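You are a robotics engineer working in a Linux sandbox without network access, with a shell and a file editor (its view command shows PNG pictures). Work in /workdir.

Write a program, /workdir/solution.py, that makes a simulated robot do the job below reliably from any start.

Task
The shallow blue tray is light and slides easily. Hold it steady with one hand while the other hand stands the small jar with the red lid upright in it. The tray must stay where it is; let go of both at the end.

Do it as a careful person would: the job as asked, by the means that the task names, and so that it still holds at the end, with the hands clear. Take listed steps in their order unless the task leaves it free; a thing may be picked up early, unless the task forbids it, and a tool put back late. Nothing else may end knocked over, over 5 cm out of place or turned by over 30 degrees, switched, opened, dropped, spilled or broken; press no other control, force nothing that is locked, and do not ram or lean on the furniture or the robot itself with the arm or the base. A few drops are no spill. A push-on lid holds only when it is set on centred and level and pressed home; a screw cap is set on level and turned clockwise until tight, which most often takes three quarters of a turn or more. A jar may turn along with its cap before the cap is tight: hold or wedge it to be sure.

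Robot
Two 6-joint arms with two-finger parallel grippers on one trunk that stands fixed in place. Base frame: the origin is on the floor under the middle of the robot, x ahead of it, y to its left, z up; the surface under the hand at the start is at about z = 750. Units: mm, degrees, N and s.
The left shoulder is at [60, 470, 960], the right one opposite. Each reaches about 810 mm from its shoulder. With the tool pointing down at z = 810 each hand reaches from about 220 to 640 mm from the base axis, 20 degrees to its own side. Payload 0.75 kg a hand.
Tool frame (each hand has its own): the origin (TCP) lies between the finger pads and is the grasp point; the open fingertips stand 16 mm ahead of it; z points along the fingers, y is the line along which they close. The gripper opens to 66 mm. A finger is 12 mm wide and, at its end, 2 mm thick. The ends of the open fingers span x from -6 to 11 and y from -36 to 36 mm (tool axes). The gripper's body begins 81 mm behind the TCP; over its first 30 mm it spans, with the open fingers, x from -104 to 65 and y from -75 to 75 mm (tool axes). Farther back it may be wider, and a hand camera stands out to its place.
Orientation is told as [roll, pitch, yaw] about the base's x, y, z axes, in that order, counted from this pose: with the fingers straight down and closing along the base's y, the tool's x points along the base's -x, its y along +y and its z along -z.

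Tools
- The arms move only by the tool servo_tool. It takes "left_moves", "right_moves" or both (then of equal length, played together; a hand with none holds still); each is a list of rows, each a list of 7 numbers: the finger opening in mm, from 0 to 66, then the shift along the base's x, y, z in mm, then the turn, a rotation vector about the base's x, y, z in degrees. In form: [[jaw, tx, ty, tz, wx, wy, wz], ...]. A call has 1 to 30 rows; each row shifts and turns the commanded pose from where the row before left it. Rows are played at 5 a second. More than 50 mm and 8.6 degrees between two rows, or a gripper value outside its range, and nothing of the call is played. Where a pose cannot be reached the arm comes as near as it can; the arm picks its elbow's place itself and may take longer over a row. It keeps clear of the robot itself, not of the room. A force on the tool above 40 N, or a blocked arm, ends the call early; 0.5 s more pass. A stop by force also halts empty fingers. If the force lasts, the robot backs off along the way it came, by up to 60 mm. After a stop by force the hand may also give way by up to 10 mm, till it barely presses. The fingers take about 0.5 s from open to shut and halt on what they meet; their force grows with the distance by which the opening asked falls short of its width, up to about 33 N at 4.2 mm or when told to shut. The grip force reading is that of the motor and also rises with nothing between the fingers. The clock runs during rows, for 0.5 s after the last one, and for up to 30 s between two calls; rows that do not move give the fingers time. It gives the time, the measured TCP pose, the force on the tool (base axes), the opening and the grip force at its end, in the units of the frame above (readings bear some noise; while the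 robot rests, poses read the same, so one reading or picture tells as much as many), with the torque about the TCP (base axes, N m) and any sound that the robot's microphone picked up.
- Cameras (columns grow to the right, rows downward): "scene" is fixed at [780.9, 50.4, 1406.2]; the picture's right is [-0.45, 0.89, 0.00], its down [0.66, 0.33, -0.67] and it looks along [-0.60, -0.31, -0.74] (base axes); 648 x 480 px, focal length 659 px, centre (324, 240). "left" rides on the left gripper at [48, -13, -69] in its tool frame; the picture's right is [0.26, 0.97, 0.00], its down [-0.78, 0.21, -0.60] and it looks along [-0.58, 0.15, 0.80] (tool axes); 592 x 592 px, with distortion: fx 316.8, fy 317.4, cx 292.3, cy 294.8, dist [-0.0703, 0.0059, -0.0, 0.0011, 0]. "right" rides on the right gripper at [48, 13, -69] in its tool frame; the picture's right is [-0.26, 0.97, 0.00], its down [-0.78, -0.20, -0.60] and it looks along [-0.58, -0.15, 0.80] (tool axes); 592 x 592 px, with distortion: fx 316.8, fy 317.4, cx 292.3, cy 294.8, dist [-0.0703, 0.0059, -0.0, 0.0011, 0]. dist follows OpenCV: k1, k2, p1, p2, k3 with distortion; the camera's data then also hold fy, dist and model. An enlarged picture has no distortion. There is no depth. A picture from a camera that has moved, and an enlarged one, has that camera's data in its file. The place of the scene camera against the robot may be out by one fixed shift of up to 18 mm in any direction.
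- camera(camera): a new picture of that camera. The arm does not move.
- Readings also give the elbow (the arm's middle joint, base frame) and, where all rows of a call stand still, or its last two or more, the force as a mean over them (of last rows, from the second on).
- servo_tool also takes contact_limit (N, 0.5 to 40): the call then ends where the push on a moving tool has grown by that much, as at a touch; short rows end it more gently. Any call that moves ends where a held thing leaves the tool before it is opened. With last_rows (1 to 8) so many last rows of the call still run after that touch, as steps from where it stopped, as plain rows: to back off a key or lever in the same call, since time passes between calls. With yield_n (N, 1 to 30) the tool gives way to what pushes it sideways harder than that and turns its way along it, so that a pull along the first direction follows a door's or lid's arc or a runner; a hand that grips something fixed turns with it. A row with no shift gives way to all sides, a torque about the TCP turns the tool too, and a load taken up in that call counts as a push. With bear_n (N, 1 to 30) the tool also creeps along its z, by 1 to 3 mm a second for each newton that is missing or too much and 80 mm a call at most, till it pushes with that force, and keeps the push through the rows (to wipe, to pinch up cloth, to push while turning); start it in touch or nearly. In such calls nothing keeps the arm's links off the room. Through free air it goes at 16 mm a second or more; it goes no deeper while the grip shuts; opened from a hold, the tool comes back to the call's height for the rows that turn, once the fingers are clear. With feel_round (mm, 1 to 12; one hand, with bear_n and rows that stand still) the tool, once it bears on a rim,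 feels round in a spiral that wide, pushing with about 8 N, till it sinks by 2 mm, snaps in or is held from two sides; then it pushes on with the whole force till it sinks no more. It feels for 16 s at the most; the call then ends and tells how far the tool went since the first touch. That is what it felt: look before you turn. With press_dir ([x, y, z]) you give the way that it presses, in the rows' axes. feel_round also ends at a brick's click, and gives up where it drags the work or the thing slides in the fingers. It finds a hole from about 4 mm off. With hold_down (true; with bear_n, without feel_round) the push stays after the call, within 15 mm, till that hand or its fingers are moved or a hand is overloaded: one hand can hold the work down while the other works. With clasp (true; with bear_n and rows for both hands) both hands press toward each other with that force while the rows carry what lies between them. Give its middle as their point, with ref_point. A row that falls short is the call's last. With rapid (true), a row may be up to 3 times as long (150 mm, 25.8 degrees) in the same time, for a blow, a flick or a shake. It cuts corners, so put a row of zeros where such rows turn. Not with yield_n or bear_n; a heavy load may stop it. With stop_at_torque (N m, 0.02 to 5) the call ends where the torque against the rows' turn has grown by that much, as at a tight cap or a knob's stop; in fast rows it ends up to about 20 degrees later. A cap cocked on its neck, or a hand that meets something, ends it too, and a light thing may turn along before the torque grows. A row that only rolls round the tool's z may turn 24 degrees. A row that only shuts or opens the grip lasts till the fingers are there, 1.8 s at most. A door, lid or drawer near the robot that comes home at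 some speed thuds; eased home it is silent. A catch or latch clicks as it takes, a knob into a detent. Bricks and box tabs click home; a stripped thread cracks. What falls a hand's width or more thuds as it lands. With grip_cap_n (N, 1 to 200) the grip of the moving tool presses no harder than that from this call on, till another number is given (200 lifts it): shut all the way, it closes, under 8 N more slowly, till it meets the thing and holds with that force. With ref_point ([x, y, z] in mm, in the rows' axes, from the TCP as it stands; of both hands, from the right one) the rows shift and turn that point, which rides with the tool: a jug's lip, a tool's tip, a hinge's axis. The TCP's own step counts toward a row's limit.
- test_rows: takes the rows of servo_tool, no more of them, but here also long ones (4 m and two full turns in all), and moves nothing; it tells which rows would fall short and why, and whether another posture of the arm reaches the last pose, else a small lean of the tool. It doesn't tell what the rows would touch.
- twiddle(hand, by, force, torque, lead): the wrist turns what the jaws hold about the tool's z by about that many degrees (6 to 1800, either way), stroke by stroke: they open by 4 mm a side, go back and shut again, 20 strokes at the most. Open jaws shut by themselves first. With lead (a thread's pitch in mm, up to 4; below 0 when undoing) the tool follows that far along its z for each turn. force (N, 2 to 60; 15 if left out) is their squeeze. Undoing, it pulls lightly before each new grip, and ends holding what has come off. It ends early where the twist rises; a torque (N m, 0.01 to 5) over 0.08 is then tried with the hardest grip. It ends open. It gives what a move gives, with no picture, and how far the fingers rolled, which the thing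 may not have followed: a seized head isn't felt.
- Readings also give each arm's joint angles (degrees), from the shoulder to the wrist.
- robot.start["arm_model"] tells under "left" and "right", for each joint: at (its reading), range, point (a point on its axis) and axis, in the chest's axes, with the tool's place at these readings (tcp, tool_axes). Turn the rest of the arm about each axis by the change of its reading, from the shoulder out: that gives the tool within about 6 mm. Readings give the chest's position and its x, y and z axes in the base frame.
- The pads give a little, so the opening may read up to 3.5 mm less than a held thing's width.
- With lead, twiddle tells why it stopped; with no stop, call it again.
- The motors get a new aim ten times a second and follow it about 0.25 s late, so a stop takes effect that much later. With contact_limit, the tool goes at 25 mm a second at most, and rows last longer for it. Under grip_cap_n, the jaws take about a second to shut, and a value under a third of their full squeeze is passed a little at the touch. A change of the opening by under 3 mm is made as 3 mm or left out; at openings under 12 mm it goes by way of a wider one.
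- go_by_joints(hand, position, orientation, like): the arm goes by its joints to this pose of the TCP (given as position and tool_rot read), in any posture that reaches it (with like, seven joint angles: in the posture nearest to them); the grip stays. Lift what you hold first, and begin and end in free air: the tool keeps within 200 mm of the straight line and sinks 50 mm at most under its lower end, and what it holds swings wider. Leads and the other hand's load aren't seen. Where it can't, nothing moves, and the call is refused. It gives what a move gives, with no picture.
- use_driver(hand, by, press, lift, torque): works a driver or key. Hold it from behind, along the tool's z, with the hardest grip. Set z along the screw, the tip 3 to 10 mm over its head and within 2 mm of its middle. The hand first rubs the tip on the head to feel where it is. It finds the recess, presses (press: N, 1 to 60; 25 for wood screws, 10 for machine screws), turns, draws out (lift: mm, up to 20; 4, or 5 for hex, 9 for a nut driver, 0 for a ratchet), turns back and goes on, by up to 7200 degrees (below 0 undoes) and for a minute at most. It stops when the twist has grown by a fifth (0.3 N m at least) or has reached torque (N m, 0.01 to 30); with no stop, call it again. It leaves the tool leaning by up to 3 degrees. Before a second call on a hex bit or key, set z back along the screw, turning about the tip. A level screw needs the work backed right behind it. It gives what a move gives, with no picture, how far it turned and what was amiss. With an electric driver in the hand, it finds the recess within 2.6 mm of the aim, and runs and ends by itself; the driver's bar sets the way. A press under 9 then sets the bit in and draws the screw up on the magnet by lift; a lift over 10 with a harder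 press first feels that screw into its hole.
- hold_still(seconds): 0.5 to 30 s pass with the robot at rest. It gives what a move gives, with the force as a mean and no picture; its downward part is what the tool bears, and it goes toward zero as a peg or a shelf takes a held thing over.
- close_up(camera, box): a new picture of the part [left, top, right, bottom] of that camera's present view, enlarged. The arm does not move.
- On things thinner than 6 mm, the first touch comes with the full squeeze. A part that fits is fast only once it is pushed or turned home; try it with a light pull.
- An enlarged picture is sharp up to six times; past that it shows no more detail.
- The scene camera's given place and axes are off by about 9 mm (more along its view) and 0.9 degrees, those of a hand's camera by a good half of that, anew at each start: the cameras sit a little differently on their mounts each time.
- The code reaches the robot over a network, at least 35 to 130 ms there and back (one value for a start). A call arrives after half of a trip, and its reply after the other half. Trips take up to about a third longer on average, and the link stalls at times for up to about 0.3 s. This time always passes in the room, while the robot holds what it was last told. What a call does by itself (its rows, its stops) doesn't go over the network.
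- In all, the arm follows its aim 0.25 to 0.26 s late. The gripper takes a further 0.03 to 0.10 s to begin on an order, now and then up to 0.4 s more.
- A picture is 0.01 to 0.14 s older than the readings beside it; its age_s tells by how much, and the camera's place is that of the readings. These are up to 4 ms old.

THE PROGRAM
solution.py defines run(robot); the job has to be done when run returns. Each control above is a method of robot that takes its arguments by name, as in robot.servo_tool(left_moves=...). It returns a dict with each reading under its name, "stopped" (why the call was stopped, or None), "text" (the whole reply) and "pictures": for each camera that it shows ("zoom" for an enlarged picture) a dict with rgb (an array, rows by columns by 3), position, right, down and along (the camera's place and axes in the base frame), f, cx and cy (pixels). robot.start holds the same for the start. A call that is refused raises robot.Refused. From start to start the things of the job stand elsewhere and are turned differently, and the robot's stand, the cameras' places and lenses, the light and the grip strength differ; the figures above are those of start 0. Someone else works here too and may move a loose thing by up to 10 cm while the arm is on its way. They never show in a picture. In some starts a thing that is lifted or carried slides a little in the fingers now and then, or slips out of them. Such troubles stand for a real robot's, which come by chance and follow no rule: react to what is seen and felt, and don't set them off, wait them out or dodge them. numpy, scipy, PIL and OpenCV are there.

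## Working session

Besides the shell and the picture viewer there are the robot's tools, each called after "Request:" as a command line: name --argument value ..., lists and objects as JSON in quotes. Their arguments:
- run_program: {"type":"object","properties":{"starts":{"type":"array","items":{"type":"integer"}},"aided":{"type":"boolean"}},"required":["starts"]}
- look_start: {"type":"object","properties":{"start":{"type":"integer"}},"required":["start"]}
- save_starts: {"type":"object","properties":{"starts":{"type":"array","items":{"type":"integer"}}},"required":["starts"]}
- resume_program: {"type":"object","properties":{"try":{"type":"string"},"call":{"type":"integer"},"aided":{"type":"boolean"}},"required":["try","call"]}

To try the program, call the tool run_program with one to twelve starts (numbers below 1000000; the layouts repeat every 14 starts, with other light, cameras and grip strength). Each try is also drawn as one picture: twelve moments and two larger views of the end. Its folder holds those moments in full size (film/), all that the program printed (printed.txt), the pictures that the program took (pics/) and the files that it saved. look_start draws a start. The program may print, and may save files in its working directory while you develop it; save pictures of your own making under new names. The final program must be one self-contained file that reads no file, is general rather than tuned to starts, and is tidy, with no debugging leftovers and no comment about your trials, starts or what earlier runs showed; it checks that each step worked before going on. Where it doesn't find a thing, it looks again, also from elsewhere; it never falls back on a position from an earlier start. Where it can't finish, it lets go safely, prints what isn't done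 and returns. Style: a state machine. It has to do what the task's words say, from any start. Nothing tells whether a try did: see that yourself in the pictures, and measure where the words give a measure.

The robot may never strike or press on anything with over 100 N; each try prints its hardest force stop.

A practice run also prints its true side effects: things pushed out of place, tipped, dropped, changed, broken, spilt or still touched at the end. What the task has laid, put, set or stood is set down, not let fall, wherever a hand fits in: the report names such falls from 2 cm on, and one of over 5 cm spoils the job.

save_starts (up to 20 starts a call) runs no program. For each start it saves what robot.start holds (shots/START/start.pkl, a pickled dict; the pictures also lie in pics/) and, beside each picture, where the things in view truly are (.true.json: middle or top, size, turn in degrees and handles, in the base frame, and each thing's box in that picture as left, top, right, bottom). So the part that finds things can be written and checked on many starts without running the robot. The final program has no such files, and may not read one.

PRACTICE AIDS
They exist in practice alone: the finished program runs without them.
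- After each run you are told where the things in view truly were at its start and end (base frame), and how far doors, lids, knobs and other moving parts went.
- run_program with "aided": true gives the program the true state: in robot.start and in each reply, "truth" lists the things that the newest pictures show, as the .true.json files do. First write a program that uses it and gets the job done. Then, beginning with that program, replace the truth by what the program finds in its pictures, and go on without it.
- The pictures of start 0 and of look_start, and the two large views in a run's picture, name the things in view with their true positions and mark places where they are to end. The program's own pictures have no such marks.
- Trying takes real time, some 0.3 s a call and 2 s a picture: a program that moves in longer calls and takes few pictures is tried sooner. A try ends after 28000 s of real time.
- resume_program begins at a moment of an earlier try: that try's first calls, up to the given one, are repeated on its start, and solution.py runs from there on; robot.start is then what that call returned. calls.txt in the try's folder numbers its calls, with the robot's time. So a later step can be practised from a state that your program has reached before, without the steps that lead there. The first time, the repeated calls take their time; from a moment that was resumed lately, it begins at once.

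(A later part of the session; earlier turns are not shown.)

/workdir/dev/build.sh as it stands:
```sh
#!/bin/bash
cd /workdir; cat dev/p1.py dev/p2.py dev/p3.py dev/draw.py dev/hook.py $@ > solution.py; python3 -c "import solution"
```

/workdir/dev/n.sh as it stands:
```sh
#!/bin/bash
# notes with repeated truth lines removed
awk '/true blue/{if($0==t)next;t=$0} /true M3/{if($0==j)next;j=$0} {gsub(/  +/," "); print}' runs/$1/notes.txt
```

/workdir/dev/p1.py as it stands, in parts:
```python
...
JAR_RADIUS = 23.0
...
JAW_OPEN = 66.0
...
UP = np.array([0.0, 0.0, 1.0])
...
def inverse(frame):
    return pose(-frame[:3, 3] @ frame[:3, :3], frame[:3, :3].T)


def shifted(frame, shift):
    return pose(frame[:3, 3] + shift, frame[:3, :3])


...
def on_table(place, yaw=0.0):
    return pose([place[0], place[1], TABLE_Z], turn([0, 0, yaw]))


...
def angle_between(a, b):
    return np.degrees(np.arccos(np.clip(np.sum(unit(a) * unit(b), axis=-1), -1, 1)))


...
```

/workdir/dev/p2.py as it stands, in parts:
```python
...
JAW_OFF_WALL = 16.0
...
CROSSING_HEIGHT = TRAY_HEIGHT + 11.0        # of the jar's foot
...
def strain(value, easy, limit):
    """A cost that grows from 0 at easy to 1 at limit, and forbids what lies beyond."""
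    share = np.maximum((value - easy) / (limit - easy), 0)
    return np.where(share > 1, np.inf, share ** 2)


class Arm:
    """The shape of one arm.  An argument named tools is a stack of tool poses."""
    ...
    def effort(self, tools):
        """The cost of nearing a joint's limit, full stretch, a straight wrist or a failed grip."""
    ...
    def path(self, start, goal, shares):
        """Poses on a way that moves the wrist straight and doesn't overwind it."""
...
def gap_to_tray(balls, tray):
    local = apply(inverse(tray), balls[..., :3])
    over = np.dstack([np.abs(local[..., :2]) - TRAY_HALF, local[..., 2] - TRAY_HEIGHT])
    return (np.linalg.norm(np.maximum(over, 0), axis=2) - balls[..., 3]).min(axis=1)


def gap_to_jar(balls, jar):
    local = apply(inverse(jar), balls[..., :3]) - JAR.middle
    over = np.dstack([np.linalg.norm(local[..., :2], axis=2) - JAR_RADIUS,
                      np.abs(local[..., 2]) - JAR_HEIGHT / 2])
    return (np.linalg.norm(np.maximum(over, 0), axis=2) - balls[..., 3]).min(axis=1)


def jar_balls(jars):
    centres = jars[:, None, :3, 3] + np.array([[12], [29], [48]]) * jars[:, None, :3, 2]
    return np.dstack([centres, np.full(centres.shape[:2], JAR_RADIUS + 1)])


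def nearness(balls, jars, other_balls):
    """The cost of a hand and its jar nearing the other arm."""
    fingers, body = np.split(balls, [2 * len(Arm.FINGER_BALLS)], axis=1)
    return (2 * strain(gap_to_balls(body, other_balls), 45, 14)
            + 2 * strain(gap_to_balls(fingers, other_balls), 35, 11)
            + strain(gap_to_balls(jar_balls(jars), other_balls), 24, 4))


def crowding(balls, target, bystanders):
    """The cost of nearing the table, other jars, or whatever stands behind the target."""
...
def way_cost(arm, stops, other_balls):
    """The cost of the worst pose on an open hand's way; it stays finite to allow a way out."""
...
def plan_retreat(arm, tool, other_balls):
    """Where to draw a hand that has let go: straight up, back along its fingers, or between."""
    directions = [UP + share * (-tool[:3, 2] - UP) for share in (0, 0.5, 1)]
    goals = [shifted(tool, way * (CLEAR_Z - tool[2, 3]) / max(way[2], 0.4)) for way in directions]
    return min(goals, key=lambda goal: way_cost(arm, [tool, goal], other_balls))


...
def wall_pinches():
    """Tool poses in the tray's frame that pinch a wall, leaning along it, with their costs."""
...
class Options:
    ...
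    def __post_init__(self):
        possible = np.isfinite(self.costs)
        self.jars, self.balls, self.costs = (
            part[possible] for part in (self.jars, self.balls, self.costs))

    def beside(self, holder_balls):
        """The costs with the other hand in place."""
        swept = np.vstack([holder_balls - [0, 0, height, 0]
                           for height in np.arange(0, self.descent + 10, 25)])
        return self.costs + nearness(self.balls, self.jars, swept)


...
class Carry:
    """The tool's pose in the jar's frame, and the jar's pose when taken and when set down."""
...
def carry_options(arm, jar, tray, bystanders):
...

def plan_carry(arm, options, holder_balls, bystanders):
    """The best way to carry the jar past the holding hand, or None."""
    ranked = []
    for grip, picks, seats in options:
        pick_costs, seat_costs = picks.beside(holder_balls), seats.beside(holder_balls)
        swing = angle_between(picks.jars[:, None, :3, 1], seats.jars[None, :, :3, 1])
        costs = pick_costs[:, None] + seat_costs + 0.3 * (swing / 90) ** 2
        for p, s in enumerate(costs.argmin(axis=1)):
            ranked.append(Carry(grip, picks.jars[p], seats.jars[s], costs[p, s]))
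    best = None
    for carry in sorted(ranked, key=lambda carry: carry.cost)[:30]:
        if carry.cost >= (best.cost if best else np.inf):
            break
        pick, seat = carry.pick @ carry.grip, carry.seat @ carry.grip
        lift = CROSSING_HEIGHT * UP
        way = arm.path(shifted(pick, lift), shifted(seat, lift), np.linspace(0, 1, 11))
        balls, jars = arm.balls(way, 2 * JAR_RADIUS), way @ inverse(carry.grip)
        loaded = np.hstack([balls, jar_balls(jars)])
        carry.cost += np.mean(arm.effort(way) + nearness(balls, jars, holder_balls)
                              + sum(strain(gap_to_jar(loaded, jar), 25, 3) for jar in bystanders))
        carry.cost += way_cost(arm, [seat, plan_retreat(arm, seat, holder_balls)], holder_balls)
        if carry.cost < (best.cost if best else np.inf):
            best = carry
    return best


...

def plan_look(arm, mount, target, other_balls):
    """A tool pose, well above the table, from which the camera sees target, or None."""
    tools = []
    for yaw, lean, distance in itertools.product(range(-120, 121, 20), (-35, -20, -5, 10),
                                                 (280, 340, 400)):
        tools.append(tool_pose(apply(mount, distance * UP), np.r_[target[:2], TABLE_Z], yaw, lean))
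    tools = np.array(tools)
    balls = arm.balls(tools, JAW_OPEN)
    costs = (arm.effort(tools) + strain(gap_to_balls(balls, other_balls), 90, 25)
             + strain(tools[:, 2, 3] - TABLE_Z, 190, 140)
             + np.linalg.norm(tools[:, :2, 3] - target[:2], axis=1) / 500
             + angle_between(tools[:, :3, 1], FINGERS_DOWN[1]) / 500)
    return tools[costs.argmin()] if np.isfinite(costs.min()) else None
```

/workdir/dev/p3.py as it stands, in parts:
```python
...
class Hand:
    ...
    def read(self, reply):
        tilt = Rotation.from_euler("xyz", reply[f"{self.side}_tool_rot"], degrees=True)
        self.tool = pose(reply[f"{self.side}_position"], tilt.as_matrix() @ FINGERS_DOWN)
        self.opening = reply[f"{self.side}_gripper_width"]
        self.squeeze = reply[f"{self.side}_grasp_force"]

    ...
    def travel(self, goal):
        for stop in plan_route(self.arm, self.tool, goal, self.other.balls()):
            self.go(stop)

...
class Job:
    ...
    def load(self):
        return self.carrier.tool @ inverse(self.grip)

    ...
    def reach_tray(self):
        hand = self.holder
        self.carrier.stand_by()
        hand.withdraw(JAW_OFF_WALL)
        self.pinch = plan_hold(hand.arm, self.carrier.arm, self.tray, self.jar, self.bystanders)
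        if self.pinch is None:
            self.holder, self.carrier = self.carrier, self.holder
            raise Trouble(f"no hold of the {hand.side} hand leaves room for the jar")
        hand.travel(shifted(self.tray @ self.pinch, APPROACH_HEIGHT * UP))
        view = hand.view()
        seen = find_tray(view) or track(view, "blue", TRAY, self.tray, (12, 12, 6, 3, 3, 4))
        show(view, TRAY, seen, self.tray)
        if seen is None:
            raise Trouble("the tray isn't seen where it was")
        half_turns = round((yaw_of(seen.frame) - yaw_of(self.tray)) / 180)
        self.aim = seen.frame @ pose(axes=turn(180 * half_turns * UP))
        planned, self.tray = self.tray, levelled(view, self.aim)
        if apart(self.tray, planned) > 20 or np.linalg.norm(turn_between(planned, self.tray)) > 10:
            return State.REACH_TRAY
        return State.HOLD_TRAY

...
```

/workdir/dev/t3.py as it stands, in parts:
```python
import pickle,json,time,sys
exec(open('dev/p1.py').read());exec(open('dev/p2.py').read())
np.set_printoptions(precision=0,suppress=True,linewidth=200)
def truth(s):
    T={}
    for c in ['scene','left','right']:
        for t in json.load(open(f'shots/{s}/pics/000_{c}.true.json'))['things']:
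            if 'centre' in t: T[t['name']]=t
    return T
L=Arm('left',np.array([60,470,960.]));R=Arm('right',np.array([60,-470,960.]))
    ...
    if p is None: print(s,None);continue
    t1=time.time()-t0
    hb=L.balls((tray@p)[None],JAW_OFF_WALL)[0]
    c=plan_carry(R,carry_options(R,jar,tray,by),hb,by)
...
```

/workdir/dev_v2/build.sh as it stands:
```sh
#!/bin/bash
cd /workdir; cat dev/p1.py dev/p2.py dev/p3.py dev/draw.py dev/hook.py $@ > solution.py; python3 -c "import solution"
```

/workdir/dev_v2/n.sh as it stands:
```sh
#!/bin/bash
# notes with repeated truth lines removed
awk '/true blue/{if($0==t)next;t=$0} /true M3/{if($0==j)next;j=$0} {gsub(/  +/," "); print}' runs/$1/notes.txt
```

```bash
cd /workdir; python3 - <<'EOF'
p='dev/p2.py'; s=open(p).read()
old=s[s.index('def plan_carry('):s.index('def plan_look(')]
new='''def cheapest(plans, count):
    """The cheapest of the first count feasible plans, or None."""
    feasible = (plan for plan in plans if plan and np.isfinite(plan.cost))
    return min(itertools.islice(feasible, count), key=lambda plan: plan.cost, default=None)


def plan_carry(arm, options, holder_balls, bystanders):
    """The best way to carry the jar past the holding hand, or None."""
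    def with_way(carry):
        pick, seat = carry.pick @ carry.grip, carry.seat @ carry.grip
        lift = CROSSING_HEIGHT * UP
        way = arm.path(shifted(pick, lift), shifted(seat, lift), np.linspace(0, 1, 11))
        balls, jars = arm.balls(way, 2 * JAR_RADIUS), way @ inverse(carry.grip)
        loaded = np.hstack([balls, jar_balls(jars)])
        carry.cost += np.mean(arm.effort(way) + nearness(balls, jars, holder_balls)
                              + sum(strain(gap_to_jar(loaded, jar), 25, 3) for jar in bystanders))
        if np.isfinite(carry.cost):
            carry.cost += way_cost(arm, [seat, plan_retreat(arm, seat, holder_balls)], holder_balls)
        return carry

    carries = []
    for grip, picks, seats in options:
        swing = angle_between(picks.jars[:, None, :3, 1], seats.jars[None, :, :3, 1])
        costs = picks.beside(holder_balls)[:, None] + seats.beside(holder_balls) + (swing / 165) ** 2
        carries += [Carry(grip, picks.jars[p], seats.jars[s], costs[p, s])
                    for p, s in enumerate(costs.argmin(axis=1)) if np.isfinite(costs[p, s])]
    return cheapest(map(with_way, sorted(carries, key=lambda carry: carry.cost)), 6)


@dataclass
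class Hold:
    """The holding tool's pose in the tray's frame."""
    pinch: np.ndarray
    cost: float


def plan_hold(holder, carrier, tray, jar, bystanders):
    """The hold that leaves the best way to carry the jar, or None."""
    def with_carry(index):
        carry = plan_carry(carrier, options, balls[index], bystanders)
        return carry and Hold(pinches[index], costs[index] + carry.cost)

    pinches, costs = wall_pinches()
    tools = tray @ pinches
    spread = holder.balls(tools, JAW_OPEN)
    costs += holder.effort(tools) + crowding(spread, tray, [jar, *bystanders])
    costs += strain(gap_to_tray(spread[:, 2 * len(Arm.FINGER_BALLS):], tray), 20, 5)
    balls = holder.balls(tools, JAW_OFF_WALL)
    options = carry_options(carrier, jar, tray, bystanders)
    hopes = {index: costs[index] + min((picks.beside(balls[index]).min()
                                        + seats.beside(balls[index]).min()
                                        for _, picks, seats in options), default=np.inf)
             for index in np.argsort(costs)[:40] if np.isfinite(costs[index])}
    return cheapest(map(with_carry, sorted(hopes, key=hopes.get)[:12]), 4)


'''
s=s.replace(old,new)
s=s.replace('''        possible = np.isfinite(self.costs)
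        self.jars, self.balls, self.costs = (
            part[possible] for part in (self.jars, self.balls, self.costs))
''','''        kept = np.argsort(self.costs)[:min(np.isfinite(self.costs).sum(), 250)]
        self.jars, self.balls, self.costs = self.jars[kept], self.balls[kept], self.costs[kept]
''')
open(p,'w').write(s)
p='dev/p3.py'; s=open(p).read()
s=s.replace('''        self.pinch = plan_hold(hand.arm, self.carrier.arm, self.tray, self.jar, self.bystanders)
        if self.pinch is None:
''','''        hold = plan_hold(hand.arm, self.carrier.arm, self.tray, self.jar, self.bystanders)
        if hold is None:
''').replace('''        hand.travel(shifted(self.tray @ self.pinch''','''        self.pinch = hold.pinch
        hand.travel(shifted(self.tray @ self.pinch''')
open(p,'w').write(s)
p='dev/t3.py'; s=open(p).read()
s=s.replace("    t1=time.time()-t0\n","    t1=time.time()-t0;p=p.pinch\n")
open(p,'w').write(s)
EOF
dev/build.sh; nproc; export OMP_NUM_THREADS=1 OPENBLAS_NUM_THREADS=1; python3 dev/t3.py | sed 's/  */ /g' | awk -F'|' '{print $1 "|" $3}' | cut -c1-200
cat > dev/t12.py <<'EOF'
import sys
__name__='x';exec(open('dev/t3.py').read())
from multiprocessing import Pool
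def one(a):
    s,k=a;rng=np.random.default_rng(100*s+k);T=truth(s)
    tray=on_table(T['blue motor tray']['centre'][:2]+rng.normal(0,9,2),T['blue motor tray']['yaw']+rng.normal(0,3));jar=on_table(T['M3 parts jar']['centre'][:2]+rng.normal(0,8,2));by=[on_table(T['M2 parts jar']['centre'][:2]+rng.normal(0,8,2))]
    h=plan_hold(L,R,tray,jar,by)
    if h is None: return 'H'
    hb=L.balls((tray@h.pinch)[None],0)[0]
    out=''
    for _ in range(3):
        while True:
            a=rng.uniform(0,6.28);j2=shifted(jar,rng.uniform(40,100)*np.array([np.cos(a),np.sin(a),0]))
            jb=jar_balls(j2[None])
            if gap_to_tray(jb,tray)[0]>5 and gap_to_jar(jb,by[0])[0]>10 and j2[0,3]>280 and j2[0,3]<T['M3 parts jar']['centre'][0]+100 and j2[0,3]<610: break
        if plan_carry(R,carry_options(R,j2,tray,by),hb,by): out+='.'
        elif plan_hold(L,R,tray,j2,by): out+='r'
        elif plan_hold(R,L,tray,j2,by): out+='s'
        else: out+='X(%d,%d tray%d blue%d)'%(*j2[:2,3],gap_to_tray(jb,tray)[0],gap_to_jar(jb,by[0])[0])
    return out
for s in map(int,sys.argv[1:]): print(s,' '.join(one((s,k)) for k in range(6)),flush=True)
EOF
for a in "0 1 2 3" "4 5 6" "7 8 9 10" "11 12 13"; do python3 dev/t12.py $a & done; wait
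```

```text
2
0 hold [28. 44.] yaw 77 lean-30 d527 b 48 s 35 r101 | seat [-22. 0.] yaw 117 lean 30 d530 b 61 s 34 r 97 gap [ 38. 45. 47. 169. 189.] ret [ 0. 0. 76.] c0.4 3.5s
1 hold [ 28. -44.] yaw 51 lean-10 d427 b 48 s 14 r 81 | seat [-22. -0.] yaw 31 lean 50 d563 b 42 s 58 r 85 gap [ 45. 35. 26. 162. 163.] ret [-30. -18. 76.] c1.4 1.2s
2 hold [-64. 8.] yaw -83 lean 45 d456 b 30 s 77 r108 | seat [22. -5.] yaw 87 lean 45 d574 b 46 s 47 r 75 gap [ 23. 23. 28. 141. 134.] ret [ -4. -76. 76.] c3.6 2.0s
3 hold [-64. -8.] yaw 73 lean-10 d513 b 57 s 11 r103 | seat [22. 10.] yaw 33 lean 50 d554 b 33 s 59 r 80 gap [ 41. 33. 33. 113. 112.] ret [-30. -19. 76.] c2.7 1.1s
4 hold [64. -8.] yaw 89 lean-30 d564 b 44 s 23 r135 | seat [-22. 0.] yaw 129 lean 30 d509 b 66 s 33 r114 gap [ 39. 40. 39. 80. 103.] ret [ 13. -16. 76.] c0.4 1.4s
5 hold [-28. 44.] yaw 70 lean-10 d453 b 49 s 13 r 95 | seat [22. 0.] yaw 40 lean 50 d559 b 28 s 54 r 71 gap [ 46. 37. 31. 172. 174.] ret [-27. -23. 76.] c1.0 0.7s
6 hold [ 28. -44.] yaw 180 lean-20 d478 b 47 s 25 r 98 | seat [-22. 0.] yaw 130 lean 38 d548 b 68 s 41 r105 gap [ 40. 30. 27. 106. 109.] ret [ 38. -45. 76.] c0.7 4.2s
7 hold [-64. -8.] yaw -53 lean 20 d520 b 41 s 6 r 16 | seat [22. 5.] yaw 87 lean 45 d500 b 34 s 63 r 93 gap [ 39. 32. 31. 168. 168.] ret [ -2. -31. 76.] c2.1 3.5s
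8 hold [-64. -8.] yaw -36 lean 38 d550 b 26 s 13 r 19 | seat [22. 0.] yaw 94 lean 45 d525 b 50 s 56 r100 gap [ 43. 45. 39. 203. 188.] ret [ 2. -31. 76.] c0.9 1.4s
9 hold [-28. -44.] yaw 30 lean-10 d486 b 61 s 10 r 52 | seat [30. 5.] yaw 70 lean 50 d578 b 22 s 28 r 35 gap [ 49. 40. 33. 116. 121.] ret [-12. -33. 76.] c4.3 0.4s
10 hold [-28. 44.] yaw 103 lean-20 d503 b 42 s 18 r130 | seat [22. 0.] yaw 73 lean 30 d529 b 35 s 21 r 38 gap [ 39. 41. 39. 214. 239.] ret [ -6. -19. 76.] c0.4 3.2s
11 hold [64. -8.] yaw 46 lean-10 d391 b 46 s 14 r 67 | seat [-22. 10.] yaw 76 lean 55 d578 b 21 s 50 r 59 gap [ 36. 27. 25. 174. 207.] ret [ -26. -105. 76.] c5.9 0.4s
12 hold [ 28. -44.] yaw 116 lean-20 d400 b 28 s 26 r120 | seat [-22. 5.] yaw 66 lean 50 d579 b 20 s 18 r 23 gap [42. 35. 34. 88. 95.] ret [-14. -32. 76.] c3.5 0.4s
13 hold [-64. -8.] yaw -59 lean 20 d493 b 37 s 12 r 30 | seat [22. 5.] yaw 81 lean 38 d530 b 32 s 37 r 58 gap [ 30. 33. 30. 124. 107.] ret [ -9. -58. 76.] c2.2 2.6s
11 ... ... ... ... ... ...
12 ... ... .s. ... ... ...
4 ... ... ... ... ... ...
5 ... ... ... ... ... ...
7 ... ... ... ... ... ...
0 ... ... ... ... ... ...
13 ... ... ... ... ... ...
8 ... ... ... ... ... ...
1 ... ... ... ... ... ...
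9 ... ... ... X(466,-62 tray155 blue19).. ... ...
6 ... ... ... ... ... ...
2 ... ... ... ... ... ...
10 ... ... ... ... ... ...
3 ... ... ... ... ... ...
```

```bash
cd /workdir; python3 - <<'EOF'
p='dev/p2.py'; s=open(p).read()
s=s.replace("for index in np.argsort(costs)[:40] if np.isfinite(costs[index])}","for index in np.flatnonzero(np.isfinite(costs))}")
s=s.replace("np.arange(0, self.descent + 10, 25)","np.arange(0, self.descent + 5, 45)")
s=s.replace(".sum(), 250)]",".sum(), 400)]")
open(p,'w').write(s)
EOF
dev/build.sh; export OMP_NUM_THREADS=1 OPENBLAS_NUM_THREADS=1; python3 dev/t3.py | sed 's/  */ /g' | awk -F'|' '{print $1 "|" $3}' | cut -c1-200 | sed 's/ d[0-9]* b.* r[ 0-9]* |/|/'
```

```text
0 hold [64. 8.] yaw 167 lean-30| seat [-22. 0.] yaw 127 lean 30 d547 b 69 s 32 r104 gap [ 39. 41. 41. 157. 179.] ret [ 12. -16. 76.] c0.4 3.9s
1 hold [28. 44.] yaw 51 lean-20| seat [-22. -0.] yaw 91 lean 38 d563 b 36 s 28 r 45 gap [ 45. 39. 36. 254. 253.] ret [ 0. -26. 76.] c0.7 2.3s
2 hold [64. 8.] yaw 97 lean-30| seat [-22. 0.] yaw 47 lean 30 d548 b 35 s 4 r 7 gap [ 39. 37. 35. 98. 102.] ret [-14. -15. 76.] c0.3 1.6s
3 hold [-64. -8.] yaw-107 lean 30| seat [22. 0.] yaw 33 lean 50 d564 b 35 s 56 r 77 gap [ 39. 34. 35. 123. 106.] ret [-30. -19. 76.] c0.9 2.2s
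4 hold [64. -8.] yaw 89 lean-30| seat [-22. 0.] yaw 129 lean 30 d509 b 66 s 33 r114 gap [ 39. 40. 39. 80. 103.] ret [ 13. -16. 76.] c0.4 1.4s
5 hold [-28. 44.] yaw 70 lean-20| seat [22. 0.] yaw 40 lean 50 d559 b 28 s 54 r 71 gap [ 49. 43. 43. 190. 190.] ret [-27. -23. 76.] c0.9 1.3s
6 hold [ 28. -44.] yaw 180 lean-30| seat [-11. 0.] yaw 140 lean 30 d559 b 73 s 31 r105 gap [ 42. 37. 38. 100. 123.] ret [ 0. 0. 76.] c0.2 8.7s
7 hold [-28. -44.] yaw 37 lean-20| seat [22. 0.] yaw 77 lean 30 d522 b 36 s 24 r 46 gap [ 35. 33. 31. 151. 153.] ret [ -5. -20. 76.] c0.8 3.2s
8 hold [-64. -8.] yaw -36 lean 38| seat [22. 0.] yaw 94 lean 45 d525 b 50 s 56 r100 gap [ 43. 45. 39. 203. 188.] ret [ 2. -31. 76.] c0.9 1.0s
9 hold [-64. -8.] yaw -60 lean 30| seat [22. 5.] yaw 60 lean 50 d582 b 20 s 3 r 3 gap [ 53. 45. 33. 129. 133.] ret [-18. -31. 76.] c3.4 0.5s
10 hold [-28. 44.] yaw 103 lean-20| seat [22. 0.] yaw 73 lean 30 d529 b 35 s 21 r 38 gap [ 39. 41. 39. 214. 239.] ret [ -6. -19. 76.] c0.4 3.7s
11 hold [64. -8.] yaw-134 lean 30| seat [-22. 10.] yaw 66 lean 50 d581 b 21 s 14 r 18 gap [ 36. 31. 32. 251. 238.] ret [-14. -32. 76.] c4.4 0.4s
12 hold [ 28. -44.] yaw 116 lean-20| seat [-22. 5.] yaw 66 lean 50 d579 b 20 s 18 r 23 gap [42. 35. 34. 88. 95.] ret [-14. -32. 76.] c3.5 0.5s
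13 hold [-28. -44.] yaw 31 lean-20| seat [22. 0.] yaw 71 lean 30 d545 b 37 s 15 r 27 gap [ 35. 33. 31. 133. 135.] ret [ -7. -19. 76.] c0.8 2.8s
```

Request:
run_program --starts '[23,21,26,27,37,39]' --aided true

```text
start 23: the program ran to its end; ended at 124 s after 87 calls; force stops 1, the hardest at 40 N; side effects: screw jar2 tipped; picture: runs/009_start23/film.png
truly, at the start (base frame, mm): blue motor tray middle [454.0, 175.0, 767.0], turned -150.0 degrees; M3 parts jar middle [430.0, 8.0, 777.0], turned -90.0 degrees; blue motor tray top [454.0, 175.0, 752.0], turned -150.0 degrees; blue jar lid middle [430.0, -112.0, 802.0], turned -90.0 degrees; circuit board middle [625.0, 305.0, 756.0], turned -84.0 degrees; red jar lid middle [430.0, 8.0, 802.0], turned -90.0 degrees; circuit board middle [625.0, 230.0, 756.0], turned -98.0 degrees; M2 parts jar middle [430.0, -112.0, 777.0], turned -90.0 degrees; parts dish middle [635.0, 152.0, 762.0], turned -90.0 degrees; soldering iron middle [763.0, 420.0, 790.0], turned 0.0 degrees; solder wire tube middle [751.0, 308.0, 757.0], turned -20.0 degrees; soldering iron cord middle [659.0, 556.0, 756.0]; iron stand middle [750.0, 420.0, 775.0], turned -90.0 degrees; nail brush middle [770.0, 235.0, 767.0], turned -10.0 degrees; insulating tape middle [760.0, 150.0, 759.0], turned -90.0 degrees
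truly, at the end (base frame, mm): blue motor tray middle [454.0, 177.0, 767.0], turned -150.0 degrees; M3 parts jar middle [436.0, 158.0, 783.0], turned 10.0 degrees; blue motor tray top [454.0, 177.0, 752.0], turned -150.0 degrees; red jar lid middle [436.0, 158.0, 757.0], turned 10.0 degrees; blue jar lid middle [430.0, -112.0, 802.0], turned -90.0 degrees; M2 parts jar middle [430.0, -112.0, 777.0], turned -90.0 degrees; radio throttle stick middle [664.0, 56.0, 811.0], turned to -25.0 degrees (shut -25.0, open 25.0); parts dish middle [635.0, 152.0, 762.0], turned -90.0 degrees; radio power button middle [672.0, 10.0, 792.0], slid to -0.0 (shut 0.0, open 2.0); circuit board middle [625.0, 230.0, 756.0], turned -98.0 degrees; radio pitch stick middle [676.0, -36.0, 814.0], turned to -0.0 degrees (shut -25.0, open 25.0); radio yaw gimbal middle [676.0, 56.0, 788.0], turned to 0.0 degrees (shut -25.0, open 25.0); radio controller middle [678.0, 10.0, 774.0], turned -90.0 degrees; battery checker middle [615.0, -150.0, 766.0], turned 0.0 degrees; radio roll gimbal middle [676.0, -36.0, 788.0], turned to 0.0 degrees (shut -25.0, open 25.0); circuit board middle [625.0, 305.0, 756.0], turned -84.0 degrees
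truly, parts that move: radio power button slides from 0 (shut) to 2 (open) mm: -0 at the start, -0 to -0 on the way, -0 at the end; radio pitch stick turns from -25 (shut) to 25 (open) degrees: -0 at the start, -0 to -0 on the way, -0 at the end; charger mode dial turns from -30 (shut) to 30 (open) degrees: 30 at the start, 30 to 30 on the way, 30 at the end; charger start button slides from 0 (shut) to 2 (open) mm: -0 at the start, -0 to -0 on the way, -0 at the end; charger stop button slides from 0 (shut) to 2 (open) mm: -0 at the start, -0 to -0 on the way, -0 at the end; brass wool slides from 0 (shut) to 7 (open) mm: -0 at the start, -0 to -0 on the way, -0 at the end; radio throttle stick turns from -25 (shut) to 25 (open) degrees: -25 at the start, -25 to -25 on the way, -25 at the end; radio yaw gimbal turns from -25 (shut) to 25 (open) degrees: 0 at the start, 0 to 0 on the way, 0 at the end
CARRY_JAR: stopped in row 12 (right hand): the held thing left the tool; the commanded pose is now the measured one
FIND_JAR: the upright jar is nowhere in sight
CHECK: stopped in row 6 (left hand): the force on the tool passed its limit at 40 N (the readings are from after the stop) (hand on the other arm); the commanded pose is now the measured one
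Not done: the jar hasn't been seen standing upright in the tray.

start 21: the program ran to its end; ended at 76 s after 52 calls; force stops 0; side effects: none; picture: runs/009_start21/film.png
truly, at the start (base frame, mm): blue motor tray middle [448.0, 28.0, 767.0], turned -143.0 degrees; M3 parts jar middle [430.0, -150.0, 777.0], turned -90.0 degrees; blue motor tray top [448.0, 28.0, 752.0], turned -143.0 degrees; red jar lid middle [430.0, -150.0, 802.0], turned -90.0 degrees; blue jar lid middle [430.0, -270.0, 802.0], turned -90.0 degrees; M2 parts jar middle [430.0, -270.0, 777.0], turned -90.0 degrees; battery checker middle [615.0, -200.0, 766.0], turned 0.0 degrees; yellow battery middle [595.0, -300.0, 768.0], turned -90.0 degrees; radio pitch stick middle [676.0, -86.0, 814.0], turned to -0.0 degrees (shut -25.0, open 25.0)
truly, at the end (base frame, mm): blue motor tray middle [448.0, 27.0, 767.0], turned -143.0 degrees; M3 parts jar middle [434.0, 13.0, 779.0], turned -91.0 degrees; blue motor tray top [448.0, 27.0, 752.0], turned -143.0 degrees; blue jar lid middle [430.0, -270.0, 802.0], turned -90.0 degrees; M2 parts jar middle [430.0, -270.0, 777.0], turned -90.0 degrees; yellow battery middle [595.0, -300.0, 768.0], turned -90.0 degrees; red jar lid middle [434.0, 13.0, 804.0], turned -91.0 degrees; battery checker middle [615.0, -200.0, 766.0], turned 0.0 degrees; circuit board middle [625.0, 255.0, 756.0], turned -84.0 degrees; circuit board middle [625.0, 180.0, 756.0], turned -98.0 degrees; yellow battery black lead middle [593.0, -401.0, 758.0]; yellow battery red lead middle [600.0, -401.0, 762.0]; charge lead plug middle [662.0, -236.0, 754.0], turned 180.0 degrees; parts dish middle [635.0, 102.0, 762.0], turned -90.0 degrees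; radio pitch stick middle [676.0, -86.0, 814.0], turned to -0.0 degrees (shut -25.0, open 25.0); blue battery middle [685.0, -300.0, 766.0], turned -90.0 degrees
truly, parts that move: radio pitch stick turns from -25 (shut) to 25 (open) degrees: -0 at the start, -0 to -0 on the way, -0 at the end; radio throttle stick turns from -25 (shut) to 25 (open) degrees: -25 at the start, -25 to -25 on the way, -25 at the end; radio yaw gimbal turns from -25 (shut) to 25 (open) degrees: 0 at the start, 0 to 0 on the way, 0 at the end; radio arm switch turns from -20 (shut) to 20 (open) degrees: -20 at the start, -20 to -20 on the way, -20 at the end; radio roll gimbal turns from -25 (shut) to 25 (open) degrees: 0 at the start, 0 to 0 on the way, 0 at the end; radio power button slides from 0 (shut) to 2 (open) mm: -0 at the start, -0 to -0 on the way, -0 at the end; radio beeper switch turns from -20 (shut) to 20 (open) degrees: -20 at the start, -20 to -20 on the way, -20 at the end
The jar stands in the tray, and both hands are clear.

start 26: the program ran to its end; ended at 82 s after 54 calls; force stops 0; side effects: none; picture: runs/009_start26/film.png
truly, at the start (base frame, mm): blue motor tray middle [425.0, 181.0, 767.0], turned 116.0 degrees; M3 parts jar middle [480.0, 67.0, 777.0], turned -90.0 degrees; blue motor tray top [425.0, 181.0, 752.0], turned 116.0 degrees; red jar lid middle [480.0, 67.0, 802.0], turned -90.0 degrees; blue jar lid middle [480.0, -53.0, 802.0], turned -90.0 degrees; M2 parts jar middle [480.0, -53.0, 777.0], turned -90.0 degrees; circuit board middle [675.0, 255.0, 756.0], turned -84.0 degrees; circuit board middle [675.0, 180.0, 756.0], turned -98.0 degrees; parts dish middle [685.0, 102.0, 762.0], turned -90.0 degrees
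truly, at the end (base frame, mm): blue motor tray middle [427.0, 179.0, 767.0], turned 115.0 degrees; M3 parts jar middle [433.0, 161.0, 779.0], turned -105.0 degrees; blue motor tray top [427.0, 179.0, 752.0], turned 115.0 degrees; red jar lid middle [433.0, 161.0, 804.0], turned -105.0 degrees; blue jar lid middle [480.0, -53.0, 802.0], turned -90.0 degrees; M2 parts jar middle [480.0, -53.0, 777.0], turned -90.0 degrees; yellow battery middle [645.0, -300.0, 768.0], turned -90.0 degrees; battery checker middle [665.0, -200.0, 766.0], turned 0.0 degrees; yellow battery black lead middle [643.0, -401.0, 758.0]; yellow battery red lead middle [650.0, -401.0, 762.0]; parts dish middle [685.0, 102.0, 762.0], turned -90.0 degrees; charge lead plug middle [712.0, -236.0, 754.0], turned 180.0 degrees; blue battery middle [735.0, -300.0, 766.0], turned -90.0 degrees; charge lead middle [737.0, -181.0, 753.0]; charge lead socket middle [762.0, -233.0, 754.0], turned 0.0 degrees; blue battery black lead middle [733.0, -402.0, 758.0]
truly, parts that move: radio throttle stick turns from -25 (shut) to 25 (open) degrees: -25 at the start, -25 to -25 on the way, -25 at the end; radio pitch stick turns from -25 (shut) to 25 (open) degrees: -0 at the start, -0 to -0 on the way, -0 at the end; radio roll gimbal turns from -25 (shut) to 25 (open) degrees: 0 at the start, 0 to 0 on the way, 0 at the end; radio power button slides from 0 (shut) to 2 (open) mm: -0 at the start, -0 to -0 on the way, -0 at the end; radio beeper switch turns from -20 (shut) to 20 (open) degrees: -20 at the start, -20 to -20 on the way, -20 at the end; spare 2306 motor bell turns from 0 (shut) to 360 (open) degrees: -0 at the start, -0 to -0 on the way, -0 at the end
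The jar stands in the tray, and both hands are clear.

start 27: the program ran to its end; ended at 81 s after 53 calls; force stops 0; side effects: none; picture: runs/009_start27/film.png
truly, at the start (base frame, mm): blue motor tray middle [437.0, 72.0, 767.0], turned -149.0 degrees; M3 parts jar middle [430.0, -94.0, 777.0], turned -90.0 degrees; blue motor tray top [437.0, 72.0, 752.0], turned -149.0 degrees; red jar lid middle [430.0, -94.0, 802.0], turned -90.0 degrees; blue jar lid middle [430.0, -214.0, 802.0], turned -90.0 degrees; M2 parts jar middle [430.0, -214.0, 777.0], turned -90.0 degrees; radio throttle stick middle [664.0, -44.0, 811.0], turned to -25.0 degrees (shut -25.0, open 25.0); radio pitch stick middle [676.0, -136.0, 814.0], turned to -0.0 degrees (shut -25.0, open 25.0); battery checker middle [615.0, -250.0, 766.0], turned 0.0 degrees; radio power button middle [672.0, -90.0, 792.0], slid to -0.0 (shut 0.0, open 2.0); circuit board middle [625.0, 130.0, 756.0], turned -98.0 degrees; radio roll gimbal middle [676.0, -136.0, 788.0], turned to 0.0 degrees (shut -25.0, open 25.0); radio controller middle [678.0, -90.0, 774.0], turned -90.0 degrees; radio yaw gimbal middle [676.0, -44.0, 788.0], turned to 0.0 degrees (shut -25.0, open 25.0); circuit board middle [625.0, 205.0, 756.0], turned -84.0 degrees; parts dish middle [635.0, 52.0, 762.0], turned -90.0 degrees
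truly, at the end (base frame, mm): blue motor tray middle [437.0, 73.0, 767.0], turned -149.0 degrees; M3 parts jar middle [417.0, 63.0, 779.0], turned -139.0 degrees; blue motor tray top [437.0, 73.0, 752.0], turned -149.0 degrees; blue jar lid middle [430.0, -214.0, 802.0], turned -90.0 degrees; M2 parts jar middle [430.0, -214.0, 777.0], turned -90.0 degrees; red jar lid middle [417.0, 63.0, 804.0], turned -139.0 degrees; yellow battery middle [595.0, -350.0, 768.0], turned -90.0 degrees; battery checker middle [615.0, -250.0, 766.0], turned 0.0 degrees; circuit board middle [625.0, 205.0, 756.0], turned -84.0 degrees; circuit board middle [625.0, 130.0, 756.0], turned -98.0 degrees; radio pitch stick middle [676.0, -136.0, 814.0], turned to -0.0 degrees (shut -25.0, open 25.0); radio roll gimbal middle [676.0, -136.0, 788.0], turned to 0.0 degrees (shut -25.0, open 25.0); charge lead plug middle [662.0, -286.0, 754.0], turned 180.0 degrees; radio beeper switch middle [708.0, -148.0, 803.0], turned to -20.0 degrees (shut -20.0, open 20.0); yellow battery black lead middle [593.0, -451.0, 758.0]; charge lead middle [687.0, -231.0, 753.0]
truly, parts that move: radio throttle stick turns from -25 (shut) to 25 (open) degrees: -25 at the start, -25 to -25 on the way, -25 at the end; radio pitch stick turns from -25 (shut) to 25 (open) degrees: -0 at the start, -0 to -0 on the way, -0 at the end; radio power button slides from 0 (shut) to 2 (open) mm: -0 at the start, -0 to -0 on the way, -0 at the end; radio roll gimbal turns from -25 (shut) to 25 (open) degrees: 0 at the start, 0 to 0 on the way, 0 at the end; radio yaw gimbal turns from -25 (shut) to 25 (open) degrees: 0 at the start, 0 to 0 on the way, 0 at the end; radio beeper switch turns from -20 (shut) to 20 (open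) degrees: -20 at the start, -20 to -20 on the way, -20 at the end; charger mode dial turns from -30 (shut) to 30 (open) degrees: 30 at the start, 30 to 30 on the way, 30 at the end; charger start button slides from 0 (shut) to 2 (open) mm: -0 at the start, -0 to -0 on the way, -0 at the end
The jar stands in the tray, and both hands are clear.

start 37: the program ran to its end; ended at 89 s after 56 calls; force stops 0; side effects: none; picture: runs/009_start37/film.png
truly, at the start (base frame, mm): blue motor tray middle [454.0, 175.0, 767.0], turned -150.0 degrees; M3 parts jar middle [430.0, 8.0, 777.0], turned -90.0 degrees; blue motor tray top [454.0, 175.0, 752.0], turned -150.0 degrees; blue jar lid middle [430.0, -112.0, 802.0], turned -90.0 degrees; red jar lid middle [430.0, 8.0, 802.0], turned -90.0 degrees; M2 parts jar middle [430.0, -112.0, 777.0], turned -90.0 degrees; battery checker middle [615.0, -150.0, 766.0], turned 0.0 degrees; yellow battery middle [595.0, -250.0, 768.0], turned -90.0 degrees; radio pitch stick middle [676.0, -36.0, 814.0], turned to -0.0 degrees (shut -25.0, open 25.0); circuit board middle [625.0, 230.0, 756.0], turned -98.0 degrees; radio roll gimbal middle [676.0, -36.0, 788.0], turned to 0.0 degrees (shut -25.0, open 25.0); radio throttle stick middle [664.0, 56.0, 811.0], turned to -25.0 degrees (shut -25.0, open 25.0); radio power button middle [672.0, 10.0, 792.0], slid to -0.0 (shut 0.0, open 2.0); circuit board middle [625.0, 305.0, 756.0], turned -84.0 degrees; radio controller middle [678.0, 10.0, 774.0], turned -90.0 degrees; charge lead plug middle [662.0, -186.0, 754.0], turned 180.0 degrees
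truly, at the end (base frame, mm): blue motor tray middle [456.0, 174.0, 767.0], turned -150.0 degrees; M3 parts jar middle [439.0, 165.0, 779.0], turned -7.0 degrees; blue motor tray top [456.0, 174.0, 752.0], turned -150.0 degrees; red jar lid middle [439.0, 165.0, 804.0], turned -7.0 degrees; blue jar lid middle [430.0, -112.0, 802.0], turned -90.0 degrees; M2 parts jar middle [430.0, -112.0, 777.0], turned -90.0 degrees; yellow battery middle [595.0, -250.0, 768.0], turned -90.0 degrees; yellow battery black lead middle [593.0, -351.0, 758.0]; yellow battery red lead middle [600.0, -351.0, 762.0]; circuit board middle [625.0, 230.0, 756.0], turned -98.0 degrees; circuit board middle [625.0, 305.0, 756.0], turned -84.0 degrees; battery checker middle [615.0, -150.0, 766.0], turned 0.0 degrees; parts dish middle [635.0, 152.0, 762.0], turned -90.0 degrees; yellow battery plug middle [599.0, -426.0, 754.0], turned -180.0 degrees; charge lead plug middle [662.0, -186.0, 754.0], turned 180.0 degrees; blue battery middle [685.0, -250.0, 766.0], turned -90.0 degrees
truly, parts that move: radio pitch stick turns from -25 (shut) to 25 (open) degrees: -0 at the start, -0 to -0 on the way, -0 at the end; radio roll gimbal turns from -25 (shut) to 25 (open) degrees: 0 at the start, 0 to 0 on the way, 0 at the end; radio throttle stick turns from -25 (shut) to 25 (open) degrees: -25 at the start, -25 to -25 on the way, -25 at the end; radio power button slides from 0 (shut) to 2 (open) mm: -0 at the start, -0 to -0 on the way, -0 at the end; radio yaw gimbal turns from -25 (shut) to 25 (open) degrees: 0 at the start, 0 to 0 on the way, 0 at the end; radio arm switch turns from -20 (shut) to 20 (open) degrees: -20 at the start, -20 to -20 on the way, -20 at the end
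The jar stands in the tray, and both hands are clear.

start 39: the program ran to its end; ended at 89 s after 58 calls; force stops 0; side effects: none; picture: runs/009_start39/film.png
truly, at the start (base frame, mm): blue motor tray middle [409.0, 192.0, 767.0], turned 136.0 degrees; M3 parts jar middle [430.0, -141.0, 777.0], turned -90.0 degrees; blue motor tray top [409.0, 192.0, 752.0], turned 136.0 degrees; red jar lid middle [430.0, -141.0, 802.0], turned -90.0 degrees; blue jar lid middle [430.0, -261.0, 802.0], turned -90.0 degrees; M2 parts jar middle [430.0, -261.0, 777.0], turned -90.0 degrees; circuit board middle [625.0, 180.0, 756.0], turned -98.0 degrees; circuit board middle [625.0, 255.0, 756.0], turned -84.0 degrees; parts dish middle [635.0, 102.0, 762.0], turned -90.0 degrees; battery checker middle [615.0, -200.0, 766.0], turned 0.0 degrees; radio pitch stick middle [676.0, -86.0, 814.0], turned to -0.0 degrees (shut -25.0, open 25.0); yellow battery middle [595.0, -300.0, 768.0], turned -90.0 degrees; radio throttle stick middle [664.0, 6.0, 811.0], turned to -25.0 degrees (shut -25.0, open 25.0); radio roll gimbal middle [676.0, -86.0, 788.0], turned to 0.0 degrees (shut -25.0, open 25.0); radio power button middle [672.0, -40.0, 792.0], slid to -0.0 (shut 0.0, open 2.0); radio controller middle [678.0, -40.0, 774.0], turned -90.0 degrees
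truly, at the end (base frame, mm): blue motor tray middle [406.0, 190.0, 767.0], turned 135.0 degrees; M3 parts jar middle [430.0, 178.0, 779.0], turned -12.0 degrees; blue motor tray top [406.0, 190.0, 752.0], turned 135.0 degrees; red jar lid middle [430.0, 178.0, 804.0], turned -12.0 degrees; blue jar lid middle [430.0, -261.0, 802.0], turned -90.0 degrees; M2 parts jar middle [430.0, -261.0, 777.0], turned -90.0 degrees; yellow battery middle [595.0, -300.0, 768.0], turned -90.0 degrees; circuit board middle [625.0, 255.0, 756.0], turned -84.0 degrees; circuit board middle [625.0, 180.0, 756.0], turned -98.0 degrees; battery checker middle [615.0, -200.0, 766.0], turned 0.0 degrees; yellow battery black lead middle [593.0, -401.0, 758.0]; yellow battery red lead middle [600.0, -401.0, 762.0]; parts dish middle [635.0, 102.0, 762.0], turned -90.0 degrees; charge lead plug middle [662.0, -236.0, 754.0], turned 180.0 degrees; radio pitch stick middle [676.0, -86.0, 814.0], turned to -0.0 degrees (shut -25.0, open 25.0); blue battery middle [685.0, -300.0, 766.0], turned -90.0 degrees
truly, parts that move: radio pitch stick turns from -25 (shut) to 25 (open) degrees: -0 at the start, -0 to -0 on the way, -0 at the end; radio throttle stick turns from -25 (shut) to 25 (open) degrees: -25 at the start, -25 to -25 on the way, -25 at the end; radio roll gimbal turns from -25 (shut) to 25 (open) degrees: 0 at the start, 0 to 0 on the way, 0 at the end; radio power button slides from 0 (shut) to 2 (open) mm: -0 at the start, -0 to -0 on the way, -0 at the end; charger mode dial turns from -30 (shut) to 30 (open) degrees: 30 at the start, 30 to 30 on the way, 30 at the end; radio yaw gimbal turns from -25 (shut) to 25 (open) degrees: 0 at the start, 0 to 0 on the way, 0 at the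 end; radio beeper switch turns from -20 (shut) to 20 (open) degrees: -20 at the start, -20 to -20 on the way, -20 at the end; radio arm switch turns from -20 (shut) to 20 (open) degrees: -20 at the start, -20 to -20 on the way, -20 at the end
The jar stands in the tray, and both hands are clear.
```

```bash
cd /workdir; dev/n.sh 009_start23 | sed -n '/grip miss/,$p' | grep -v "see.*None" | cut -c1-210 | awk 'NR<20 || /stopped/ || /STATE/'; python3 - <<'EOF'
import pickle,cv2,numpy as np
st,log=pickle.load(open('/workdir/runs/009_start23/log.pkl','rb'))
np.set_printoptions(precision=1,suppress=True,linewidth=200)
ims=[]
for i,(n,k,r) in enumerate(log):
    if r['stopped'] and 'left the tool' in r['stopped']:
        j=i;print(np.array(k['right_moves']));print([l for l in r['text'].split('\n') if not l.startswith(('left','chest'))]); print(list(r.get('pictures',{})))
cams=[(i,list(r['pictures'].values())[0]['rgb']) for i,(n,k,r) in enumerate(log) if n=='camera']
sel=[c for c in cams if c[0]<j][-2:]+[c for c in cams if c[0]>j][:4]
for i,im in sel:
    im=cv2.resize(np.array(im)[...,::-1],(500,500)).copy();cv2.putText(im,str(i+1),(5,30),0,1,(0,255,255),2);ims.append(im)
cv2.imwrite('/tmp/a.png',np.vstack([np.hstack(ims[:3]),np.hstack(ims[3:])]))
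EOF
```

```text
grip miss [ 3.21 -0.45 -0.23]
 mv 26 t 37.70 r 5 66.00 [ 4.2 -3.1 0.1 -0.6 -0.2 -0.3] -> [428.7, 5.4, 789.4] [0.0, -55.3, -9.9] w 65.90 F [-6.3, -14.7, 5.4] 
 see 27 jar [429.57 5.19 747.5 ] d [ 0.37 -0.23 0.3 ] [-0.15 0.82 -0. ] q 0.96 0.98 1.00 0.60
grip miss [-0.53 0.21 -0.06]
 mv 28 t 39.20 r 3 0.00 [0. 0. 0. 0. 0. 0.] -> [428.9, 5.4, 789.4] [0.1, -55.3, -10.0] w 43.00 F [-5.1, -12.1, 5.7] 
 see 29 jar [425.38 7.05 746.21] d [-2.9 1.73 -1.76] [ 0.26 3.73 -0.01] q 0.96 1.00 1.00 1.24
grip [ 3.33 -1.29 39.67] foot [425.38 7.05 746.21] 43.00 29.30
STATE LIFT_JAR
 mv 30 t 41.30 r 7 0.00 [ 1.3 4.1 66.8 1.8 -0.5 -0.1] -> [429.0, 6.6, 833.6] [-0.3, -55.0, -10.0] w 43.00 F [8.7, 22.1, -8.3] 
 true M3 parts jar [430.0, 9.0, 821.0] -90.00 0
 see 31 jar [424.75 8.24 790.48] d [-0.19 -0.22 -0.16] [ 0.39 0.25 -0. ] q 0.98 0.99 1.00 1.23
grip [ 3.53 -1.11 39.86] foot [424.75 8.24 790.48] 43.00 29.00
STATE CARRY_JAR
 mv 32 t 43.60 r 8 0.00 [ 37.1 66.3 -22. -1.5 -0.9 28.4] -> [467.1, 75.7, 831.6] [0.2, -56.1, 18.0] w 42.20 F [-10.2, -19.1, 5.2] 
 true M3 parts jar [466.0, 78.0, 818.0] -58.00 1
 see 33 jar [460.01 74.79 788.02] d [-2.42 -0.02 -0.62] [-0.76 0.84 -0. ] q 0.99 1.00 1.00 1.23
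grip [ 6.01 -1.75 40.71] foot [460.01 74.79 788.02] 42.20 26.80
 mv 34 t 45.30 r 5 0.00 [ 2.6 4. 33. 2.2 -1. -0.4] -> [468.5, 76.9, 835.8] [0.9, -56.2, 17.1] w 42.20 F [4.7, 11.7, -8.7] 
 mv 35 t 48.80 r 12 0.00 [-29.4 83.6 -31.1 0.6 -1.4 53.7] -> [439.7, 164.8, 832.9] [2.7, -60.3, 69.8] w 0.00 F [7.7, 8.6, -2.6] stopped in row 12 (right hand): the held thing left the tool; the commanded pose i
STATE PUT_JAR_DOWN
STATE FIND_JAR
STATE RELEASE_TRAY
STATE CHECK
 mv 87 t 124.40 l 14 66.00 [-115.6 -301.9 -5.9 -3.7 -14. -9.5] -> [247.6, 174.2, 923.1] [2.5, 1.9, -9.3] w 65.90 F [5.8, -6.5, 3.2] stopped in row 6 (left hand): the force on the tool passed its limit at 40 N (
STATE GIVE_UP
[[  0.   -2.5  -3.8 -29.5  -2.2   1.    0.4]
 [  0.    2.4   9.7  -0.1   0.1  -0.3   4.2]
 [  0.    1.5  11.1  -0.4   0.3  -0.2   4.9]
 [  0.    0.5  13.3  -0.1   0.3  -0.4   6.2]
 [  0.   -1.7  14.3  -0.1   0.4  -0.5   7.3]
 [  0.   -4.3  13.4  -0.1   0.4  -0.4   7.7]
 [  0.   -6.1  10.7  -0.1   0.5  -0.3   7.3]
 [  0.   -7.4   7.3  -0.8   0.2  -0.1   6.4]
 [  0.   -6.2   4.7  -0.    0.4  -0.2   5. ]
 [  0.   -5.7   3.   -0.    0.3  -0.1   4.2]
 [  0.    0.    0.    0.    0.    0.    0. ]
 [  0.    0.    0.    0.    0.    0.    0. ]]
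['time: 48.8', 'right_position: [439.7, 164.8, 832.9]', 'right_tool_rot: [2.7, -60.3, 69.8]', 'right_wrist_force: [7.7, 8.6, -2.6]', 'right_mean force: [-11.46, -12.09, 8.44]', 'right_torque: [-0.1, 0.13, 0.26]', 'right_gripper_width: 0.0', 'right_grasp_force: 22.0', 'right_joint angles: [55.0, 62.9, 0.0, 49.0, 60.5, 17.9, -66.9]', 'right_elbow: [229.0, -229.0, 1044.0]', "right joints allow a turn about the tool's z of: [240.0, -110.0]", 'stopped in row 12 (right hand): the held thing left the tool; the commanded pose is now the measured one']
[]
```

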